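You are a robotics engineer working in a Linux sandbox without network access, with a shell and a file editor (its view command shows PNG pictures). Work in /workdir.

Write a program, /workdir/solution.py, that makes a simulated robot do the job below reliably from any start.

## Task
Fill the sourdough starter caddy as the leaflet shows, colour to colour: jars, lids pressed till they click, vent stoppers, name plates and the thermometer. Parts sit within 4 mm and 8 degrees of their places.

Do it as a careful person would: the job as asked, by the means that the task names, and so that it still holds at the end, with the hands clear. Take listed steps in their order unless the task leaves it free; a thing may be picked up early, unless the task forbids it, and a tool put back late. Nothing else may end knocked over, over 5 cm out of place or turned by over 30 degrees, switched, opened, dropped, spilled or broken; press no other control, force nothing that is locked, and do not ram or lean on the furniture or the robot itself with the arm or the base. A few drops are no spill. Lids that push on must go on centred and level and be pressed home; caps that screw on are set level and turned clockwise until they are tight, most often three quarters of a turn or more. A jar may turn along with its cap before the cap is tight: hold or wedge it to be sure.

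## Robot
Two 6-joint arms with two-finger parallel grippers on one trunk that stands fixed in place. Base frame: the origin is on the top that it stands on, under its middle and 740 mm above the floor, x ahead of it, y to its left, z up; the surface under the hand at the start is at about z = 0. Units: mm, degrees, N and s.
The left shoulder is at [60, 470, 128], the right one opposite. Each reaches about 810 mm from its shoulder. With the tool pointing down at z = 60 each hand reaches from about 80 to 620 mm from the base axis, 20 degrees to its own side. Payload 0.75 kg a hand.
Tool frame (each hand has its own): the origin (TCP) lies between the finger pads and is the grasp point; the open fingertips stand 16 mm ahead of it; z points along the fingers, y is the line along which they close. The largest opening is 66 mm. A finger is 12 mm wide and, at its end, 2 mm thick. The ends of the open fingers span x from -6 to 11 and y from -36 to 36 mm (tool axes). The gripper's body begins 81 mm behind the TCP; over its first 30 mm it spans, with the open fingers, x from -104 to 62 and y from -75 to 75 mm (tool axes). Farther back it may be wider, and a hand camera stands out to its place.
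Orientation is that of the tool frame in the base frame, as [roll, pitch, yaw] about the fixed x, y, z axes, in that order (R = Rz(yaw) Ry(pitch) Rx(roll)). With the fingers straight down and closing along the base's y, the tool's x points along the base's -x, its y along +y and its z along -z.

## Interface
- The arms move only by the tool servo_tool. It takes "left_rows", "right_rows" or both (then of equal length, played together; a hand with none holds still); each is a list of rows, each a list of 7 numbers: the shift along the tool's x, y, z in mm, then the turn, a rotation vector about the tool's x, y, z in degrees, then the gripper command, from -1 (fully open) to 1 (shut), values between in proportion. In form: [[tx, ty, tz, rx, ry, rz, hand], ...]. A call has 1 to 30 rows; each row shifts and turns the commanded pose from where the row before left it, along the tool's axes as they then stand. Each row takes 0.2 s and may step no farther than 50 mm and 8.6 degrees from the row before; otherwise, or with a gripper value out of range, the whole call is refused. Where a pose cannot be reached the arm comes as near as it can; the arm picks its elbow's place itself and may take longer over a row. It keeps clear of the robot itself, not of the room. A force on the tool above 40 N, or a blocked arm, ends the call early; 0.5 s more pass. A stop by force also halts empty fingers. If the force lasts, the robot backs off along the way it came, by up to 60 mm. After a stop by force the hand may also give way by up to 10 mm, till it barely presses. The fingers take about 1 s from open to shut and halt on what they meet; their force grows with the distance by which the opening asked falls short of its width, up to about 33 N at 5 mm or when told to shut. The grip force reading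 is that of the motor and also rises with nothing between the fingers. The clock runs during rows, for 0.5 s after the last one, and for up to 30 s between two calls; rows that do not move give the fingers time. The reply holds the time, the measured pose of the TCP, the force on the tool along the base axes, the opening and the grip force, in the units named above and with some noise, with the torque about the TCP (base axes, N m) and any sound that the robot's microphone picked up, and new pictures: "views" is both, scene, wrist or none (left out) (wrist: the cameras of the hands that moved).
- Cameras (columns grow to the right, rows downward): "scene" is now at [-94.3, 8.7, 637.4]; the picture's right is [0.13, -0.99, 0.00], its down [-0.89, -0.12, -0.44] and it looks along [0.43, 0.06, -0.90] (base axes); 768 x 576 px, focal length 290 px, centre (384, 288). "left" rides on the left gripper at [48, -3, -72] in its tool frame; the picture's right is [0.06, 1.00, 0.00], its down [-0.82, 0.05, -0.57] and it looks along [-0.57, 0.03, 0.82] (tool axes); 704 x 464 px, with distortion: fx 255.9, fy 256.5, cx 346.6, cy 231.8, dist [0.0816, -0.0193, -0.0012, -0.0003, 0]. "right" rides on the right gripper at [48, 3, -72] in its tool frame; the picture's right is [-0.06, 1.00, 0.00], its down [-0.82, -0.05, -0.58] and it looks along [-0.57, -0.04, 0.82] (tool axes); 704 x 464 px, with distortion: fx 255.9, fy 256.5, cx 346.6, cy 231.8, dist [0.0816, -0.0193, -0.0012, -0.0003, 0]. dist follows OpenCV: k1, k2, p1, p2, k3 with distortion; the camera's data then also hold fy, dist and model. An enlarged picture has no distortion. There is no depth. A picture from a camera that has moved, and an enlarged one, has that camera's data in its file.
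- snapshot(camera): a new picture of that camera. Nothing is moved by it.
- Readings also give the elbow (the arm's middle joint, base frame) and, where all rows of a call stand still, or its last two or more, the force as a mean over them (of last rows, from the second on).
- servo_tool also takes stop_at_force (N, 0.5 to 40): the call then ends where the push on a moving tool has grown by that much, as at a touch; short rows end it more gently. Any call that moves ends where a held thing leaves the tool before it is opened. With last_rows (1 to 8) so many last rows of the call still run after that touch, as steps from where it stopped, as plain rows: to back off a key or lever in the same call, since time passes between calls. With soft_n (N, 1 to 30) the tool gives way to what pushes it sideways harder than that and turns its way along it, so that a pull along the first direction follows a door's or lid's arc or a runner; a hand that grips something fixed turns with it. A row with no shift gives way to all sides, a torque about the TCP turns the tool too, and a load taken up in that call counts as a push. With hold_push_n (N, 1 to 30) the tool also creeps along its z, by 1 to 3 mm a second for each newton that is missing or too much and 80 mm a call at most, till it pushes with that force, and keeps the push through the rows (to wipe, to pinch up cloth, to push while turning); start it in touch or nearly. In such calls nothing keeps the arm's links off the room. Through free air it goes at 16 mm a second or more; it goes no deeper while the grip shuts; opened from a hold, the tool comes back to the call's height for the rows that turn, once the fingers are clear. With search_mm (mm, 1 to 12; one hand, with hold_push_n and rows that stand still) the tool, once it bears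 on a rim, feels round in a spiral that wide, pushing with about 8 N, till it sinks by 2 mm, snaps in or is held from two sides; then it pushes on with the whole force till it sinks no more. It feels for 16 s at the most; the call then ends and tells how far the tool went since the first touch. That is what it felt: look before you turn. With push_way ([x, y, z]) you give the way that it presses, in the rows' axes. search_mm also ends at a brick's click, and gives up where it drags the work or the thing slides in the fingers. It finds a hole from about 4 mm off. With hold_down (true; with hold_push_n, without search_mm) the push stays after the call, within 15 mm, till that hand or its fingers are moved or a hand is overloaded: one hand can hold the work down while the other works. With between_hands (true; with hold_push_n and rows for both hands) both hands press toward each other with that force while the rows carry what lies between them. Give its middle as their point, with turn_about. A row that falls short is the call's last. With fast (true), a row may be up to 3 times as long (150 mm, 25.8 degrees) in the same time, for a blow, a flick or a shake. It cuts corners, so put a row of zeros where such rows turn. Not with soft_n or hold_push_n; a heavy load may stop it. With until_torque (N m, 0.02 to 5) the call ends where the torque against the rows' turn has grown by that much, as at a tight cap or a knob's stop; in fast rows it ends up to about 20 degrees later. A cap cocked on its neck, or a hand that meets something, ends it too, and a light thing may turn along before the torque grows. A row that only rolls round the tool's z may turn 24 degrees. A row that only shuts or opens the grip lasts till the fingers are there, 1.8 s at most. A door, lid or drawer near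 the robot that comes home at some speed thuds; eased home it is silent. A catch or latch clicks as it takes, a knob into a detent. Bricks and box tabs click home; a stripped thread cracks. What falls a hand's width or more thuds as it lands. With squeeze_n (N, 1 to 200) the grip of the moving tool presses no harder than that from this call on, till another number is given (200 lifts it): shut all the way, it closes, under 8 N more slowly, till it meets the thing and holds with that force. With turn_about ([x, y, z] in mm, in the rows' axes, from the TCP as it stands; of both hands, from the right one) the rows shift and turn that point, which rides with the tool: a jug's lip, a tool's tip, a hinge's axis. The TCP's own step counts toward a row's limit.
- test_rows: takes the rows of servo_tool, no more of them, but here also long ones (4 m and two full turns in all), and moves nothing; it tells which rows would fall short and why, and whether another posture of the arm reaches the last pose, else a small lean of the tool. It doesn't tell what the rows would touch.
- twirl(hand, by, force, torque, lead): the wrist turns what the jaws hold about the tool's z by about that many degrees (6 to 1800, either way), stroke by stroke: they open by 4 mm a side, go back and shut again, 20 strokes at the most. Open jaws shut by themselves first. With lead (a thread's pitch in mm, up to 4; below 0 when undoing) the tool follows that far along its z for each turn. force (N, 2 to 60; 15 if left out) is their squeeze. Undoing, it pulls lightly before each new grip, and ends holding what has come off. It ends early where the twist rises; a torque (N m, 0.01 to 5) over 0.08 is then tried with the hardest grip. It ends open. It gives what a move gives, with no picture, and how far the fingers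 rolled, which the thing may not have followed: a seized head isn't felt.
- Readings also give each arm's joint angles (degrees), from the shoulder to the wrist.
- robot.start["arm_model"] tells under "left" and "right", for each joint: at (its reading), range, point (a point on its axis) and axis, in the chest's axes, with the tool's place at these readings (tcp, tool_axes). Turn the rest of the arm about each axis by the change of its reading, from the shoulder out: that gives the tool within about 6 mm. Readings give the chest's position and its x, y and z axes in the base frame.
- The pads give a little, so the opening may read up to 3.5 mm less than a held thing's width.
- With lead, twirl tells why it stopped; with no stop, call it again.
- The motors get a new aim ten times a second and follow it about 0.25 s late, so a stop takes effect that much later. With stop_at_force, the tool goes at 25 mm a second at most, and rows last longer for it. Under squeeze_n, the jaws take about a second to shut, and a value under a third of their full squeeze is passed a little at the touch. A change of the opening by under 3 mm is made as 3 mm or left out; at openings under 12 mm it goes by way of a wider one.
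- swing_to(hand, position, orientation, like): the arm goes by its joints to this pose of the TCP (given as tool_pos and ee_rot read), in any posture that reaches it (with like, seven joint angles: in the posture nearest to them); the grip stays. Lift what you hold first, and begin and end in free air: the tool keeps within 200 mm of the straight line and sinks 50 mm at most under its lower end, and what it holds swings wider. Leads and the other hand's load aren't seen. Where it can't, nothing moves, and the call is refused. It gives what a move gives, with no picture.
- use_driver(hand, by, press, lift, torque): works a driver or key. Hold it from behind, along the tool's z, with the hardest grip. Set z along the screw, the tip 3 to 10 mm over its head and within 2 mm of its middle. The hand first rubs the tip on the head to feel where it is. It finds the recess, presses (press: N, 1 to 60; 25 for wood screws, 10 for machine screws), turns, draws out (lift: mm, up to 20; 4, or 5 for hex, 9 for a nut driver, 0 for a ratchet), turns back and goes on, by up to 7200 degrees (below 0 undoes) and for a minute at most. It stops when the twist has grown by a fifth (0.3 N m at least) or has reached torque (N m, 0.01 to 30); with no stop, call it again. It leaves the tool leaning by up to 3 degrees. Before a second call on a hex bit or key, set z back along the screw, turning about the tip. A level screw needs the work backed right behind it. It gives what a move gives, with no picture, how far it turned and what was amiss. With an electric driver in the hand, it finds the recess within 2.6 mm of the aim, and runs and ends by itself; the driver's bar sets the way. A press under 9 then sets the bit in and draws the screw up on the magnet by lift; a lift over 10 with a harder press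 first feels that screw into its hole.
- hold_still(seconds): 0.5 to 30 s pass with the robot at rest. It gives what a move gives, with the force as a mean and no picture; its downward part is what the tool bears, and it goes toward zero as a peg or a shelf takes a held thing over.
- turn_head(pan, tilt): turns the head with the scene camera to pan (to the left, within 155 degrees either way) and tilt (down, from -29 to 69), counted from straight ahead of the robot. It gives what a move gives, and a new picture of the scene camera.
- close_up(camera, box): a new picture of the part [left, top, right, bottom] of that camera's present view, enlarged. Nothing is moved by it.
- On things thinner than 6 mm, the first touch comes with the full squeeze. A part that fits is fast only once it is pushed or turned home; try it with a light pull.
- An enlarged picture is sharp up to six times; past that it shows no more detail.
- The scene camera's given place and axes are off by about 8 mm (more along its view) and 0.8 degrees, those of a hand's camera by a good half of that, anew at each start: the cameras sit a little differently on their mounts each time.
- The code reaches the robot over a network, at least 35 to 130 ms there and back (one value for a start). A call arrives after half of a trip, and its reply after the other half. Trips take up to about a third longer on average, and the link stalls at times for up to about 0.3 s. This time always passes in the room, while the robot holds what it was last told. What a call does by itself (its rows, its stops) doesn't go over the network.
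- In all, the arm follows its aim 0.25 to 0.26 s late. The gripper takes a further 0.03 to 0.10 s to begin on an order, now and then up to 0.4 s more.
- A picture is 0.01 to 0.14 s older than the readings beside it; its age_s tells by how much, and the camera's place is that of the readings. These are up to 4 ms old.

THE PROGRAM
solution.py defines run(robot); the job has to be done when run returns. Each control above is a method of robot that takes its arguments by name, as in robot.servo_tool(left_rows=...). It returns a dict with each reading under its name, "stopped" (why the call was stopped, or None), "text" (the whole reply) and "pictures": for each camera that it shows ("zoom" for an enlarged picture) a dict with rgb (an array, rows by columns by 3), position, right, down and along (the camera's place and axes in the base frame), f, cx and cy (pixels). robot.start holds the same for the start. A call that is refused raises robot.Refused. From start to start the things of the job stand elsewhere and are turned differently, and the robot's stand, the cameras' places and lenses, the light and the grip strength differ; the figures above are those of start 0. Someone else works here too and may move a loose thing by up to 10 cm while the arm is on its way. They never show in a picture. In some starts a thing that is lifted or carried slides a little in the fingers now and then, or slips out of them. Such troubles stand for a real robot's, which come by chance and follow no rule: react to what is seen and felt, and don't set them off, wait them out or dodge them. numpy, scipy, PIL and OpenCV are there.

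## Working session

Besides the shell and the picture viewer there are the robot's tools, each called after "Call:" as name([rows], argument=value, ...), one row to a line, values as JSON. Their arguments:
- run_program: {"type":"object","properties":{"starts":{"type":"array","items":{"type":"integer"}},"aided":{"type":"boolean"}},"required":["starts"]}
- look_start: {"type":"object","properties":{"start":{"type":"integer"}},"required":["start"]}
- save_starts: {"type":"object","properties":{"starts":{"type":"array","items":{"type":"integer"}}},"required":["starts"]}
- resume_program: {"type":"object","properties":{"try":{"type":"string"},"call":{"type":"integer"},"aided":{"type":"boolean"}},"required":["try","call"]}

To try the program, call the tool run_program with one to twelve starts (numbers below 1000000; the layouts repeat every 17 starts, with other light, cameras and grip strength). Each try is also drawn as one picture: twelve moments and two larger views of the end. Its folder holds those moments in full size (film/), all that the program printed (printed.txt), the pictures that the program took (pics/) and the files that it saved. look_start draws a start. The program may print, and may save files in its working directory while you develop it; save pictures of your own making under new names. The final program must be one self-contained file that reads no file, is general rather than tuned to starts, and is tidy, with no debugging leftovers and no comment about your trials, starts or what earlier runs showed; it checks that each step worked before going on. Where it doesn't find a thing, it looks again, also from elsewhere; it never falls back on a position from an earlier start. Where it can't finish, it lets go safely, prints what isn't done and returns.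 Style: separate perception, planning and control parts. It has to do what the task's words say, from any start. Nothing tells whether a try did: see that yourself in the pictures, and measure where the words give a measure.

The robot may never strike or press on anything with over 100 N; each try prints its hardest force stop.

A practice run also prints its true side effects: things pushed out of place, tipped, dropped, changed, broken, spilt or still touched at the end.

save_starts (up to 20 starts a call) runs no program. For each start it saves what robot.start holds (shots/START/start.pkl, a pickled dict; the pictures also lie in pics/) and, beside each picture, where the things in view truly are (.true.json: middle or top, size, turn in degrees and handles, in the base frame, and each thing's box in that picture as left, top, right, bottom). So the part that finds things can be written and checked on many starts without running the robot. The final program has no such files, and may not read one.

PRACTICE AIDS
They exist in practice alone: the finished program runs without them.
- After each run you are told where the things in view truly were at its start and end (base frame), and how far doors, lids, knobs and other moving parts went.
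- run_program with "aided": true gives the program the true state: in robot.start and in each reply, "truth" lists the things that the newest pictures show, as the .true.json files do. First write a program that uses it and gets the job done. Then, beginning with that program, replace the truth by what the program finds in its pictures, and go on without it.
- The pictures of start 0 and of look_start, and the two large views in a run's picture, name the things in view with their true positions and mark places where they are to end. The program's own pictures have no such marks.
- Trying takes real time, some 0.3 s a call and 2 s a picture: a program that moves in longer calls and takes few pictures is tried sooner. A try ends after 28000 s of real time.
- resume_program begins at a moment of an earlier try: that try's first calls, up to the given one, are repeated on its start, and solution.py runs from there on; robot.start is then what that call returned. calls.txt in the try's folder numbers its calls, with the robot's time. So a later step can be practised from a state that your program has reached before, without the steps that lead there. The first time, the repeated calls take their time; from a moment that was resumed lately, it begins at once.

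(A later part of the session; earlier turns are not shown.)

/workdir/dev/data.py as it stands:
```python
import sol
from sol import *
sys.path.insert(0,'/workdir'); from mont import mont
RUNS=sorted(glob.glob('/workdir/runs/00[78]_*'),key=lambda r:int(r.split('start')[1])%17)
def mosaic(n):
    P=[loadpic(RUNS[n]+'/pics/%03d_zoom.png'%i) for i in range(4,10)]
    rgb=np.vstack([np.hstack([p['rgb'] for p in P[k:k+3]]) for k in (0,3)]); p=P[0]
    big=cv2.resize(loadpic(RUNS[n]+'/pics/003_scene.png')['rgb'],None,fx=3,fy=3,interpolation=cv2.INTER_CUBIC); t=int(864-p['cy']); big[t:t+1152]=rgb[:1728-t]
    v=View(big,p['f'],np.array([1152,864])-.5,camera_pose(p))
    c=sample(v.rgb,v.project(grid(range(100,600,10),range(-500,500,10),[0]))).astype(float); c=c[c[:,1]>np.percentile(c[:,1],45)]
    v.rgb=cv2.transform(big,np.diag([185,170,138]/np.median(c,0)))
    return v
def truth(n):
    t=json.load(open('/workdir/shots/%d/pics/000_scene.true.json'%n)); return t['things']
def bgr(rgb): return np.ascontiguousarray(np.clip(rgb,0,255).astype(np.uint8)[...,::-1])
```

```bash
cd /workdir; cat src/70_hand.py
```

```text
# ======================================================================================
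# Control: what a hand does with the parts
# ======================================================================================

class CaddyMoved(Trouble):
    """The caddy is not where it was last seen."""


def surroundings(kind, pose, margin):
    """Points that enclose a part with a margin."""
    return (placed(pose, surface(kind))[:, None] + margin * np.r_[np.eye(3), -np.eye(3)]).reshape(-1, 3)


class Hand:
    # Views of the caddy that bring out the arm's errors: heading, lean, distance, and how far short they aim.
    SIGHTINGS = ((0, 0, 220, 0), (60, 20, 200, 40), (100, 30, 210, 60), (30, -20, 250, 0),
                 (0, 30, 180, 90), (-40, -15, 240, 0), (-100, 30, 210, 60), (-60, 15, 190, 40))
    # Where to try, in the seat's axes, when a part has come down on the rim.
    PECKS = ((0, 0), (0, 0), (0, 1), (0, -1), (1, 0), (-1, 0), (1, 1.7), (-1, -1.7), (-1, 1.7), (1, -1.7))

    def __init__(self, arm, bench):
        self.arm, self.model, self.bench = arm, arm.model, bench
        self.part = None            # what it holds
        self.held = None            # and that part's pose in the tool frame
        self.parked = False

    def planner(self, part=None):
        return Planner(self.bench, {self.arm.side: self.model}, part or self.part)

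    def travel(self, joints):
        load = placed(self.held, surface(self.part.kind)) if self.part else None
        waypoints = self.planner().route(self.arm.side, self.arm.joints, joints, self.arm.opening, load)
        if waypoints is None:
            raise Trouble("no way is free")
        self.parked = False
        self.arm.follow(waypoints, 25 if self.part else 38)

    def park(self):
        if not self.parked:
            self.travel(PARKED[self.arm.side])
            self.arm.swing(PARKED[self.arm.side])
            self.parked = True

    def calibrate_camera(self):
        """Finds its camera's colour cast from the table, and its mount from the fingers."""
        arm, planner = self.arm, self.planner()
        bare = grid(range(100, 600, 10), range(-500, 500, 10), [0])
        bare = bare[gaps(planner.things + self.bench.slabs(), bare) > 20]
        toward = heading(self.bench.caddy[:3, 3] - SHOULDER[arm.side])
        for swing in (0, 25, -25):
            self.travel(self.model.joints(frame(about(Z, toward + swing), SHOULDER[arm.side]) @ frame(about(Y, 180), [280, 0, 80])))
            view = arm.look()
            in_sight = sample(view.cover(planner.things), view.project(bare)) > 5e3
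            if in_sight.sum() > 30:
                arm.gains = arm.gains * colour_gains(view, bare[in_sight])
            views = []
            for opening in (30, FULL_OPENING):
                arm.set_grip(opening)
                views.append(replace(arm.look(), pose=self.model.nominal_camera, blinds=[]))
            mount = find_camera_mount(views, self.model.nominal_camera)
            dbg('gains', arm.gains.round(2).tolist(), in_sight.sum())  #dbg
            if mount is not None:
                self.model.camera = mount
                return
        raise Trouble(f"the {arm.side} camera does not show the fingers")

    def calibrate_arm(self):
        """Finds the arm's errors by looking at the caddy from all sides; tells if that worked."""
        caddy, sightings, misses = self.bench.caddy, [], []
        toward = about(Z, heading(caddy[:3, 3] - SHOULDER[self.arm.side]))
        self.model.errors[:] = 0
        for swing, lean, distance, short in self.SIGHTINGS:
            tool = frame(toward @ about(Z, swing) @ about(Y, 180 + lean))
            tool[:3, 3] = caddy[:3, 3] + 35 * Z - short * toward[:, 0] - placed(tool @ self.model.camera, distance * Z)
            tool[2, 3] = max(tool[2, 3], 140)
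            while self.model.joints(tool)[2] < 45:
                tool[:3, 3] -= 5 * toward[:, 0]
            joints = self.model.joints(tool).clip(LOWEST_JOINTS, HIGHEST_JOINTS)
            if self.planner().clearances(self.arm.side, joints[None], FULL_OPENING)[0] < 30:
                continue
            self.travel(joints)
            view = self.arm.look()
            tool = self.model.tool(view.joints)
            fit = find_caddy_roughly_known(view, caddy, tool[:3, 3])
            dbg('cal', view.joints.round(0), fit.support, fit.count, difference(fit.pose, caddy))  #dbg
            if fit.support > 0.5 and fit.count > 80:
                sightings.append((view.joints, inverse(tool) @ fit.pose, fit.covariance))
                misses = self.model.calibrate(sightings, caddy)
        dbg('errors', self.model.errors, misses)  #dbg
        return sum(miss < 2 for miss in misses) >= 5

    def take(self, part, tool):
        """Picks a part up; tells False if it is found to lie so that a new plan is needed."""
        arm, handling, expected = self.arm, HANDLING[part.kind], part.pose
        grip = inverse(expected) @ tool
        arm.set_grip(openings(part.kind)[0])
        self.travel(self.model.joints(lifted(tool, handling.hover)))
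        views = [arm.look(surroundings(part.kind, expected, 35))]
        part.pose = find_part_nearby(views[0], self.bench, part)
        show('near', views[0], part, part.pose if part.pose is not None else expected)  #dbg
        if part.pose is None:
            raise Trouble(f"the {part} is not where it was")
        if not close_to(part.pose, expected, 12, 8):
            return False
        arm.move(lifted(part.pose @ grip, handling.hover - 28))
        views.append(arm.look(surroundings(part.kind, part.pose, 15)))
        fit = refit_part(views, self.bench, part, part.pose, [3, 3, 3, 1, 1, 3])
        dbg('  second look', fit.support, difference(fit.pose, part.pose), true_error(part, fit.pose))  #dbg
        show('second', views[1], part, fit.pose)  #dbg
        if fit.support < 0.55:
            arm.move(lifted(tool, handling.hover))
            return False
        tool = fit.pose @ grip
        arm.settle(lifted(tool, handling.hover - 32), FINGERTIP, 2, 6)
        arm.move(lifted(tool, 2), pace=8)
        if arm.height_over(tool, FINGERTIP) > 10:
            raise Trouble(f"the fingers met something on their way to the {part}")
        arm.settle(tool, FINGERTIP, 1.2, 1, tries=3)
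        before = arm.tool
        arm.set_grip(0)
        dbg('  gripped', arm.opening, arm.reading('finger_force'), arm.lift_force)  #dbg
        if not -4.5 < arm.opening - handling.width < 2.5:
            arm.set_grip(openings(part.kind)[0])
            raise Trouble(f"the fingers missed the {part}")
        self.part, self.held = part, centred(part.kind, inverse(before) @ fit.pose)
        arm.move(shift(14 * Z) @ arm.tool, pace=5, free=False)
        arm.move(lifted(tool, handling.hover), pace=15)
        return True

    def has_hold_of(self, part):
        return self.arm.opening > HANDLING[part.kind].width - 8

    def check_hold(self, sunk=False):
        """Looks how the part now sits between the fingers; tells if that could be made out."""
        part = self.part
        if not self.has_hold_of(part):
            raise Trouble(f"the {part} slipped from the fingers")
        view = self.arm.look(surroundings(part.kind, self.arm.tool @ self.held, 8))
        tool = self.model.tool(view.joints)
        fit = fit_in_hand(view, tool, part, self.held, sunk=sunk)
        dbg('  in hand', fit.support, fit.count, difference(fit.pose, self.held), 'w', self.arm.opening, true_error(part, tool @ fit.pose))  #dbg
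        show('held', view, part, tool @ fit.pose)  #dbg
        clear = fit.support > (0.4 if part.kind == "jar" or sunk else 0.55)
        if clear:
            self.held = fit.pose
        return clear

    def tool_for(self, pose):
        """The tool pose, near the present one, that has the held part at a pose."""
        return aligned(self.part.kind, pose, self.arm.tool @ self.held) @ inverse(self.held)

    def bring(self, target):
        """Carries the part over the target, or over a layover if its hold does not allow that."""
        for _ in range(3):
            self.check_hold()
            way = self.planner().way_to_put(self.held, target)
            if way is None:
                raise Trouble(f"the {self.part} cannot be put down as it is held")
            held, hover = self.held, HANDLING[self.part.kind].hover
            self.travel(self.model.joints(shift(hover * Z) @ way[1]))
            self.check_hold()
            if close_to(self.held, held, 8, 8):
                break
        return way[0]

    def sight(self, seat):
        """Where the hand's own camera sees a seat: by the lid that it lies in, else by the caddy."""
        bench, arm = self.bench, self.arm
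        hiding = [solid.at(arm.tool @ self.held) for solid in SHAPES[self.part.kind]]
        if self.part.kind == "stopper":
            lid = min((part for part in bench.parts if part.kind == "lid" and part.place is not None),
                      key=lambda part: length((part.pose - seat)[:3, 3]))
            landmark, outline, view = lid.pose, part_outline(lid), arm.look(surroundings("lid", lid.pose, 12))
        elif self.part.kind == "thermometer":
            landmark, outline, view = bench.caddy, tube_outline, arm.look(placed(bench.caddy, [TUBE_MOUTH]))
        else:
            landmark, outline, view = bench.caddy, caddy_outline, arm.look(BOARD.at(bench.caddy).corners())
            hiding += bench.others(self.part)
        fit = refit([view], outline, landmark, [3, 3, 1.5, 0.3, 0.3, 0.7], hiding)
        seen = fit.pose @ inverse(landmark) @ seat
        dbg('  caddy', fit.support, fit.count, difference(seen, seat))  #dbg
        show('caddy', view, outline, fit.pose)  #dbg
        if fit.refuted or (fit.count > 8 and not close_to(seen, seat, 7, 3)):
            raise CaddyMoved("the caddy is not where it was")
        return seen if fit.count > 8 else seat

    def is_seated(self, seat):
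        """Whether the held part has gone in; the thermometer must also fill the tube's dark hole."""
        kind, reached = self.part.kind, self.arm.tool @ self.held
        dbg('  height', difference(reached, aligned(kind, seat, reached)))  #dbg
        if kind != "thermometer":
            return close_to(reached, aligned(kind, seat, reached), 6, 10)
        view = self.arm.look(placed(self.bench.caddy, [TUBE_MOUTH]))
        hole = refit([view], tube_outline, self.bench.caddy, [3, 3, 0.5, 0.1, 0.1, 0.1])
        dbg('  hole', hole.support, hole.count)  #dbg
        show('hole', view, tube_outline, hole.pose)  #dbg
        return hole.support < 0.75 and (reached - seat)[2, 3] < 20

    def insert(self, seat):
        """Puts the held part into a seat, and gives the seat as it was seen."""
        arm, kind = self.arm, self.part.kind
        handling, heard = HANDLING[kind], arm.link.clicks
        arm.move(shift((handling.travel + 12) * Z) @ self.tool_for(self.sight(seat)))
        for peck in self.PECKS:
            if not self.check_hold() and kind == "thermometer":
                arm.move(shift([*peck, 3]) @ arm.tool)
                continue
            seen = self.sight(seat)
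            tool, tip = self.tool_for(seen @ shift([*peck, 0])), placed(self.held, SHAPES[kind][0].low * Z)
            arm.thread(shift(handling.travel * Z) @ tool, tip)
            arm.lower(tool, tip, handling.touch, 5)
            self.check_hold(sunk=True)
            if arm.link.clicks > heard or self.is_seated(seen):
                return seen
            arm.move(shift((handling.travel + 12) * Z) @ tool, pace=8, free=False)
        raise Trouble(f"the {self.part} does not go in")

    def set_down(self, pose):
        """Lowers the held part on to something flat and leaves it there."""
        arm, tool, middle = self.arm, self.tool_for(pose), self.held[:3, 3]
        arm.move(shift(12 * Z) @ tool)
        arm.settle(shift(8 * Z) @ tool, middle, 3, 4, tries=2)
        arm.lower(tool, middle, 7, 12)
        self.let_go(pose)

    def set_down_by_touch(self):
        """Lowers what the fingers hold, however they hold it, on to a free spot and leaves it there."""
        tool = self.planner().spare_stance()
        self.travel(self.model.joints(shift(130 * Z) @ tool))
        self.arm.lower(tool, FINGERTIP, 7, 0)
        self.arm.set_grip(FULL_OPENING)
        self.arm.move(shift(130 * Z) @ tool)

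    def let_go(self, pose):
        """Opens the fingers and rises from a part that rests at a pose."""
        part, tool = self.part, self.arm.tool
        part.pose, self.part = aligned(part.kind, pose, tool @ self.held), None
        self.arm.set_grip(openings(part.kind)[1])
        self.arm.move(lifted(tool, HANDLING[part.kind].hover - 15))

    def withdraw(self):
        """After trouble: rises, and puts down what it still holds."""
        arm, part = self.arm, self.part
        arm.move(shift(np.clip(200 - arm.tool[2, 3], 0, 45) * Z) @ arm.tool, free=False)
        if not part:
            return
        arm.set_grip(0)
        if self.has_hold_of(part) and self.planner().way_to_put(self.held, None):
            self.set_down(self.bring(None))
        else:
            if arm.opening > 1:
                self.set_down_by_touch()
            part.pose = self.part = None

    def inspect(self, part, seat):
        """The pose of a part that was just put into a seat; None if it is not there."""
        view = self.arm.look(surroundings(part.kind, seat, 20))
        seat = aligned(part.kind, seat, part.pose)
        fit = refit_part([view], self.bench, part, seat, [1.5, 1.5, 2, 3, 3, 1])
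        dbg('  inspect', fit.support, fit.count, difference(fit.pose, seat), true_error(part, seat))  #dbg
        show('done', view, part, fit.pose)  #dbg
        return fit.pose if fit.support > 0.45 else None

    def press_home(self, seat):
        """Presses on a lid with the fingertips, on either side of its vent."""
        arm = self.arm
        tool = frame(arm.tool[:3, :3], placed(seat, SHAPES["lid"][0].high * Z)) @ shift(-FINGERTIP)
        arm.set_grip(30)
        arm.settle(shift(16 * Z) @ tool, FINGERTIP, 1, 3)
        arm.lower(tool, FINGERTIP, 8, 8)
        arm.press_till_click(FINGERTIP)
        arm.move(shift(35 * Z) @ tool, free=False)
        arm.set_grip(FULL_OPENING)
```

```bash
cd /workdir; cat src/80_job.py; cat dev/hooks.py; ls dev runs | head -150
```

```text
# ======================================================================================
# The job
# ======================================================================================

class Job:
    ATTEMPTS = 12       # for each part

    def __init__(self, robot):
        self.link = Link(robot)
        self.head = Head(self.link)
        self.bench = Bench()
        self.hands = {side: Hand(Arm(self.link, side), self.bench) for side in SHOULDER}
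        self.setbacks = []
        self.attempts = {part: 0 for part in self.bench.parts}

    def park(self, but=None):
        for hand in self.hands.values():
            if hand is not but:
                hand.park()

    def find_furniture(self, view):
        """Finds the table and the boards, and levels the scene camera by them."""
        mats = find_mats(view, find_table(view))
        change = levelling(view, mats)
        self.head.mount = self.head.mount @ inverse(view.pose) @ change @ view.pose
        view.pose = change @ view.pose
        self.bench.table = find_table(view)
        self.bench.mats = [levelled(change @ mat.pose) for mat in mats]
        self.bench.caddy = levelled(find_caddy(view, self.bench.table).pose)

    def prepare(self):
        bench = self.bench
        for side, hand in self.hands.items():
            hand.arm.swing(PARKED[side])
            hand.parked = True
        view = self.head.look()
        self.find_furniture(view)
        anchor(bench)  #dbg
        for other in itertools.chain([view], map(self.head.look, (20, -20))):
            bench.leaflet = find_leaflet(other, bench.table).pose
            bench.colour_order = read_colour_order(other, bench.leaflet)
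            if bench.colour_order:
                break
        else:
            raise Trouble("the leaflet cannot be read")
        find_parts(view, bench)
        report(bench)  #dbg
        for hand in self.hands.values():
            hand.calibrate_camera()
            for _ in range(3):
                caddy, fitted = bench.caddy, hand.calibrate_arm()
                self.survey()
                if fitted and bench.caddy is caddy:
                    break
            else:
                raise Trouble(f"the {hand.arm.side} arm cannot be calibrated")

    def survey(self):
        """Brings the bench up to date with a view from the head."""
        self.park()
        bench, view = self.bench, self.head.look()
        in_hand = [hand.part for hand in self.hands.values()]
        fit = refit([view.around(bench.caddy[:3, 3], 200)], caddy_outline, bench.caddy, [3, 3, 0.1, 0.01, 0.01, 2], bench.others())
        dbg('survey caddy', fit.support, fit.count, difference(fit.pose, bench.caddy))  #dbg
        if fit.support < 0.5 or not close_to(fit.pose, bench.caddy, 2.5, 1):
            bench.move_caddy(levelled(find_caddy(view, bench.table).pose))
        capped = [("jar", part.place) for part in bench.parts if part.kind == "lid" and part.place is not None]
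        known = {part: part.pose for part in bench.parts
                 if part.pose is not None and part not in in_hand and (part.kind, part.place) not in capped}
        marks = {part: refit_part([view.around(pose[:3, 3], 90)], bench, part, pose, [3, 3, 1, 2, 2, 3]) for part, pose in known.items()}
        dbg('survey', ' '.join('%s%s %.2f/%.0f' % (part.kind[0], (part.colour or '')[:1], fit.support, fit.count) for part, fit in marks.items()))  #dbg
        for part, fit in marks.items():
            if fit.refuted or (fit.support < 0.5 and part.place is None):
                part.pose = None
        find_parts(view, bench)
        for part, pose in known.items():
            if part.place is not None and part.pose is not None and close_to(aligned(part.kind, part.pose, pose), pose, 10, 12):
                part.pose = pose
            elif part.pose is not pose:
                part.place = None
        report(bench)  #dbg

    def search(self, part):
        """Looks for a part with the head turned either way, then with the hands' cameras."""
        self.survey()
        for pan in (25, -25):
            if part.pose is None:
                find_parts(self.head.look(pan), self.bench)
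        for hand, (bearing, reach) in itertools.product(self.hands.values(), ((0, 380), (30, 420), (60, 340))):
            if part.pose is None:
                shoulder = SHOULDER[hand.arm.side]
                self.park(but=hand)
                hand.travel(hand.model.joints(frame(about(Z, -np.sign(shoulder[1]) * bearing), shoulder) @ frame(about(Y, 195), [reach, 0, 80])))
                hand.arm.set_grip(FULL_OPENING)
                find_parts(hand.arm.look(), self.bench)

    def open_places(self, part):
        """The places that are ready for a part."""
        if part.kind == "thermometer":
            return [0]
        beneath = {"lid": "jar", "stopper": "lid"}.get(part.kind)
        filled = {(other.kind, other.place) for other in self.bench.parts}
        return [place for place, colour in enumerate(self.bench.colour_order)
                if part.colour in (colour, None) and (part.kind, place) not in filled and (not beneath or (beneath, place) in filled)]

    def next_task(self):
        """A part and its place; within a step the farthest to go comes first, a troublesome one last."""
        def urgency(task):
            part, place = task
            apart = 0 if part.pose is None else length((self.bench.seat(part.kind, place) - part.pose)[:2, 3])
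            return -STEPS.index(part.kind), -(self.attempts[part] // 4), self.attempts[part] % 4 > 0, apart

        return max(((part, place) for part in self.bench.parts if part.place is None and self.attempts[part] < self.ATTEMPTS
                    for place in self.open_places(part)), key=urgency, default=None)

    def carry(self, part, place):
        """Brings a part to its place, or one leg nearer to it."""
        bench = self.bench
        if part.pose is None:
            self.search(part)
        if part.pose is None:
            self.attempts[part] += 3
            raise Trouble(f"the {part} is nowhere to be seen")
        planner = Planner(bench, {side: hand.model for side, hand in self.hands.items()}, part)
        move = planner.next_move(bench.seat(part.kind, place), self.setbacks)
        if move is None:
            self.attempts[part] += 3
            raise Trouble(f"the {part} cannot be reached")
        hand = self.hands[move.side]
        self.park(but=hand)
        self.setbacks.append((move.side, move.take))
        if hand.take(part, move.take):
            self.setbacks.pop()
            self.deliver(hand, move.target, place)

    def deliver(self, hand, target, place):
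        bench, part, heard = self.bench, hand.part, self.link.clicks
        for _ in range(3):
            pose = hand.bring(target)
            if not bench.is_on_caddy(pose):
                hand.set_down(pose)
                return
            try:
                seat = hand.insert(pose)
                break
            except CaddyMoved:
                on_caddy = inverse(bench.caddy) @ pose
                self.survey()
                target = bench.caddy @ on_caddy
        else:
            raise Trouble("the caddy cannot be made out")
        if part.kind == "lid" and self.link.clicks == heard:
            hand.arm.press_till_click(hand.held[:3, 3])
        hand.let_go(pose)
        if close_to(pose, bench.seat(part.kind, place), 1, 1):
            if part.kind == "lid" and self.link.clicks == heard:
                hand.press_home(seat)
            found = hand.inspect(part, seat)
            if found is None:
                part.place = place
                self.survey()
            elif self.link.clicks > heard or (part.kind != "lid" and close_to(found, aligned(part.kind, seat, found), 6, 7)):
                part.place = place
            else:
                part.pose = found

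    def recover(self):
        """Frees the hands, gently, and sees what has changed."""
        for _ in range(5):
            try:
                for hand in self.hands.values():
                    if hand.part or not hand.parked:
                        hand.withdraw()
                self.survey()
                return
            except Trouble as trouble:
                print(f"While backing off: {trouble}")
                dbg('TROUBLE', trouble)  #dbg
        raise Trouble("the hands cannot be freed")

    def do(self):
        """Works through the steps, with a look at the whole bench after each."""
        self.prepare()
        while task := self.next_task():
            self.attempts[task[0]] += 1
            if skip(task[0]): continue  #dbg
            dbg('TASK', *task)  #dbg
            try:
                self.carry(*task)
            except Trouble as trouble:
                print(f"{task[0]}: {trouble}")
                dbg('TROUBLE', trouble)  #dbg
                self.recover()
            following = self.next_task()
            if not following or following[0].kind != task[0].kind:
                self.survey()

    def unfinished(self):
        return [str(part) for part in self.bench.parts if part.place is None]


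def run(robot):
    robot = Spy(robot)  #dbg
    job = Job(robot)
    try:
        job.do()
    except Trouble as trouble:
        print(f"Stopped: {trouble}")
    print("Not done: " + ", ".join(job.unfinished()) if job.unfinished() else "The caddy is filled.")

# ---------------------------------------------------------------- development hooks
import sys, os, time, pickle, json, glob
np.set_printoptions(precision=1, suppress=True, linewidth=200)
_LOG=[None]; _CLOCK=[0,0]
def dbg(*a):
    s=' '.join('%.2f'%x if isinstance(x,(float,np.floating)) else str(x) for x in a)
    if _LOG[0]: _LOG[0].write('%d t%.0f %s\n'%(_CLOCK[1],_CLOCK[0],s))
    elif os.environ.get('V'): print(s)
class Spy:
    def __init__(s,robot):
        s._r=robot; s.start=robot.start; s.Refused=robot.Refused; _LOG[0]=open('log.txt','w',buffering=1); s._f=open('log.pkl','wb'); s._put('start',{},robot.start); s.truth=robot.start.get('truth'); _SPY[0]=s; s.seen={}
    def _put(s,name,kw,r):
        q=dict(r); q['pictures']={c:{k:v for k,v in p.items() if k!='rgb'} for c,p in r.get('pictures',{}).items()}
        pickle.dump((name,kw,q),s._f); s._f.flush()
    def __getattr__(s,name):
        def f(**kw):
            r=getattr(s._r,name)(**kw); _CLOCK[1]+=1; _CLOCK[0]=r.get('clock',_CLOCK[0]); s._put(name,kw,r)
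            if r.get('truth'): s.truth=r['truth']; s.seen=dict(enumerate(s.truth))
            return r
        return f
def loadlog(run):
    f=open(run+'/log.pkl','rb'); o=[]
    while True:
        try: o.append(pickle.load(f))
        except Exception: return o
def loadpic(f):
    j=json.load(open(f[:-4]+'.json')); im=cv2.imread(f)[...,::-1].copy()
    if 'dist' in j:
        K=np.array([[j['f'],0,j['cx']-.5],[0,j['fy'],j['cy']-.5],[0,0,1]]); K2=K.copy(); K2[0,0]=K2[1,1]=j['f']=j['f']*1.1
        im=cv2.undistort(im,K,np.array(j['dist'],float),None,K2)
    j['rgb']=im; return j
def overlay(view,pose,outline,im=None,col=(255,0,255),k=1):
    if im is None: im=cv2.resize(np.ascontiguousarray(np.clip(view.rgb,0,255).astype(np.uint8)[...,::-1]),None,fx=k,fy=k)
    for e in outline(view,pose):
        for u in view.project(placed(pose,e.points)):
            cv2.circle(im,tuple(int(x) for x in np.clip(((u+.5)*k-.5)*4,-9999,9999).round()),3,col,-1,cv2.LINE_8,2)
    return im

_SPY=[None]; _W=[None]
def kind_colour(nm):
    kind=[k for k in ('lid','stopper','plate','thermometer','jar','caddy') if k in nm]; col=dict(rye='red',wheat='yellow',spelt='green',barley='blue').get(nm.split()[0],nm.split()[0])
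    return (kind[0] if kind else nm),(col if col in COLOURS else None)
def anchor(bench):
    t=[t for t in (_SPY[0].start.get('truth') or []) if 'caddy' in t['name']] if _SPY[0] else []
    if t: _W[0]=frame(about(Z,t[0]['yaw']),np.r_[t[0]['centre'][:2],0])@inverse(bench.caddy); dbg('anchor',difference(_W[0]@bench.caddy,bench.caddy))
def true_error(part,pose):
    if _W[0] is None: return ''
    p=placed(_W[0],pose[:3,3]); c=[t for t in _SPY[0].seen.values() if kind_colour(t['name'])==(part.kind,part.colour)]
    if not c: return 'T?'
    t=min(c,key=lambda t:length(p-t['centre'])); return 'T%s tilt %.0f/%.0f'%(p-t['centre'],angle_between(pose[:3,2],Z),t['tilt'])
def report(bench):
    dbg('bench',' '.join('%s%s%s'%(p.kind[0],(p.colour or '')[:1],'=%d'%p.place if p.place is not None else '?' if p.pose is None else '(%.0f,%.0f,%.0f/%.0f)'%(*p.pose[:3,3],angle_between(p.pose[:3,2],Z))) for p in bench.parts))
def show(tag,view,what,pose):
    if not _LOG[0]: return
    os.makedirs('o',exist_ok=True); n='o/%04d_%s'%(_CLOCK[1],tag)
    cv2.imwrite(n+'.jpg',overlay(view,pose,part_outline(what) if isinstance(what,Part) else what))
    f=sys._getframe(1).f_locals.get('self'); pickle.dump((replace(view,rgb=cv2.imencode('.png',view.rgb,[cv2.IMWRITE_PNG_COMPRESSION,1])[1]).__dict__,(what.kind,what.colour,what.place) if isinstance(what,Part) else None,pose,bench_state(f.bench),getattr(f,'held',None),f.model.tool(view.joints) if view.joints is not None else None),open(n+'.pkl','wb'))
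def bench_state(b): return dict(table=b.table.__dict__,caddy=b.caddy,leaflet=b.leaflet,mats=b.mats,colour_order=b.colour_order,parts=[dict(p.__dict__) for p in b.parts])
def bench_from(d):
    b=Bench(); b.__dict__.update(d); b.table=Solid(**d['table']); b.parts=[Part(**p) for p in d['parts']]; return b
def loadshow(f):
    v,w,pose,b,held,tool=pickle.load(open(f,'rb')); v=View(**v); v.rgb=cv2.imdecode(v.rgb,1); b=bench_from(b)
    c=[p for p in b.parts if w and (p.kind,p.colour)==w[:2]]
    return v,(min(c,key=lambda p:0 if p.pose is None else length((p.pose-pose)[:3,3])) if c else None),pose,b,held,tool

def start_no():
    import re; m=re.search(r'start(\d+)',os.getcwd()); return int(m[1]) if m else 0
def variant(): return start_no()%2
def skip(part): return start_no()>=900000 and part.kind!='thermometer'
dev:
__pycache__
a1.py
a2.py
a3.py
a4.py
a5.py
a6.py
benches.pkl
c1.py
c2.py
cams0.pkl
cams1.pkl
data.py
dims.py
e1.py
ed.py
fitcaddy0.py
g1.py
h1.py
hooks.py
j1.py
j2.py
j3.py
j4.py
j5.py
jd.py
l1.py
l2.py
l3.py
l4.py
l5.py
l6.py
lg.sh
n2.py
n3.py
none.py
o.txt
p1.py
p2.py
plot.py
poses.pkl
s1.py
s2.py
sl.py
sol.py
stiff.pkl
t1.py
t2.py
t20.py
t3.py
t4.py
tlib.py
tr.py
x_self.py
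xfit.py
xlib.py
xvis.py

runs:
002_start11
003_start11
004_start8
005_start15
005_start25
005_start42
005_start8
006_start12
007_start34
007_start35
007_start36
007_start37
007_start38
007_start39
007_start40
007_start41
007_start43
007_start44
007_start45
007_start46
008_start47
008_start48
008_start49
008_start50
008_start59
009_start15
010_start15
011_start15
012_start15
013_start1
013_start15
013_start2
014_start15
015_start15
016_start100
016_start103
017_start103
018_start900001
018_start900002
018_start900003
019_start900006
019_start900008
019_start900014
019_start900018
020_start102
020_start104
020_start105
020_start106
020_start108
020_start110
020_start112
020_start114
021_start12
```

```bash
cd /workdir; cat dev/g1.py; cat dev/s2.py; cat dev/p1.py; cat dev/ed.py; cat dev/lg.sh; df -h . | tail -1; du -sh runs
```

```text
from data import *
np.set_printoptions(precision=2)
for tag in ('done','near'):
  o=[]
  for f in sorted(glob.glob('../runs/020*/o/*_%s.pkl'%tag)):
    v,part,pose,b,held,tool=loadshow(f)
    if part.kind!='stopper': continue
    c=sample(v.rgb,v.project(placed(pose,np.r_[spokes(8)*3,spokes(16)*6]+12*Z))); l=np.log(c+8.); 
    o.append('%s:%.2f/%.2f'%(f.split('start')[1][:3]+f[-13:-9],likeness(c,'grey').mean(),np.percentile(np.abs(l[:,0]-l[:,1])+np.abs(l[:,1]-l[:,2]),75)))
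  print(tag,len(o),' '.join(x for x in o if ':1.00' not in x))
from data import *
def survey(v):
    b=Bench(); ms=find_mats(v,find_table(v)); L=levelling(v,ms); v.pose=L@v.pose; b.table=find_table(v); b.caddy=levelled(find_caddy(v,b.table).pose); b.mats=[levelled(L@m.pose) for m in ms]; b.leaflet=find_leaflet(v,b.table).pose
    b.colour_order=read_colour_order(v,b.leaflet); find_parts(v,b); return b
def tile(v,p,pose=None,r=55):
    w=v.around((p.pose if pose is None else pose)[:3,3],r); k=200/max(w.rgb.shape[:2])
    im=overlay(w,p.pose,part_outline(p),k=k) if p.pose is not None else cv2.resize(bgr(w.rgb),None,fx=k,fy=k)
    return im
if __name__=='__main__':
  ims=[]; B={}
  for n in map(int,sys.argv[1:]) if sys.argv[1:] else range(17):
    v=mosaic(n); t0=time.time(); b=B[n]=survey(v)
    T=truth(n); tc=T[0]; W=frame(about(Z,tc['yaw']),np.r_[tc['centre'][:2],0])@inverse(b.caddy); o=[]; E=[]
    for t in T[1:]:
        nm=t['name']; kind=[k for k in ('lid','stopper','plate','thermometer','jar') if k in nm][0]; col=dict(rye='red',wheat='yellow',spelt='green',barley='blue').get(nm.split()[0],nm.split()[0]); col=col if col in COLOURS else None
        c=[p for p in b.parts if p.kind==kind and p.colour==col]; p=min(c,key=lambda p:1e4 if p.pose is None else length(placed(W,p.pose[:3,3])-t['centre']))
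        if p.pose is None: e=np.full(3,99); dt=0
        else: e=placed(W,p.pose[:3,3])-t['centre']; dt=angle_between(p.pose[:3,2],Z)-t['tilt']
        E.append(length(e))
        if length(e)>9 or abs(dt)>7:
            o.append('%s %s %.0f%+.0f;'%(p,e.round(),t['tilt'],dt)); im=tile(v,p,inverse(W)@shift(t['centre'])); cv2.putText(im,str(n),(3,14),0,.5,(0,0,0),2); ims.append(im)
    print(n,'%.1fs'%(time.time()-t0),b.colour_order==list(COLOURS),'med %.1f'%np.median(E),[str(p) for p in b.parts if p.pose is None],*o)
  if ims: mont('../v/a.png',9,1,ims[:45])
  if len(B)==17: pickle.dump(B,open('benches.pkl','wb'))
from data import *
B=pickle.load(open('benches.pkl','rb')); M={s:ArmModel(s,np.eye(4)) for s in SHOULDER}
out=[]; sol.dbg=lambda *a: out.append(a)
only=os.environ.get('K')
for n in map(int,sys.argv[1:]) if sys.argv[1:] else range(17):
    b=B[n]; o=[]; t0=time.time(); fails=0; top=[]
    for kind in STEPS:
        for i,p in enumerate([p for p in b.parts if p.kind==kind]):
            if not only or only==kind:
                pl=Planner(b,M,p); m=pl.next_move(b.seat(kind,i)); a=out[-1]
                if a[2]>10 or only: o.append('%s%d %.0f:%s'%(kind[0],i,a[2],'>'.join('%s%d'%x[2:] for x in a[3])))
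                if m:
                    held=inverse(m.take)@p.pose; w=Planner(b,{m.side:M[m.side]},p).way_to_put(held,m.target); H=HANDLING[kind].hover
                    q=[M[m.side].joints(lifted(T,H)) for T in (m.take,w[1])]
                    if only: o.append(str(q[1].round()))
                    r=[pl.route(m.side,PARKED[m.side],q[0],66),pl.route(m.side,*q,HANDLING[kind].width,placed(held,surface(kind)))]
                    if any(x is None for x in r): o.append('NOROUTE %s%d %s'%(kind[0],i,[x is None for x in r]))
            p.pose=b.seat(kind,i)
    print(n,'%.0fs'%(time.time()-t0),' | '.join(o))
def edit(f,*pairs):
    f='/workdir/src/'+f if not f.startswith('/') else f
    s=open(f).read()
    for p in pairs:
        if len(p)==3:
            a,z,b=p; assert s.count(a)==1,(f,a,s.count(a)); i=s.index(a); j=s.index(z,i) if z else len(s); s=s[:i]+b+s[j:]
        else:
            a,b=p; assert s.count(a)==1,(f,a,s.count(a)); s=s.replace(a,b)
    open(f,'w').write(s)
#!/bin/bash
# lg.sh run from to pattern width
awk -v a=${2:-0} -v b=${3:-99999} '$1>=a && $1<=b' /workdir/runs/$1*/log.txt | grep -E "${4:-.}" | sed -E 's/^([0-9]+) t[0-9]+ +/\1 /; s/ +/ /g; s/\[ /[/g; s/ \]/]/g; s/\. / /g; s/\.\]/]/g; s/-0([] ])/0\1/g; s/\.[0-9]0 \[/ [/; s/(settle [0-9]+) .* (\[[^[]*\] \[[^[]*\])$/\1 .. \2/' | cut -c1-${5:-190}
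/dev/vda        252G  6.3G   75G   8% /
4.6G	runs
```

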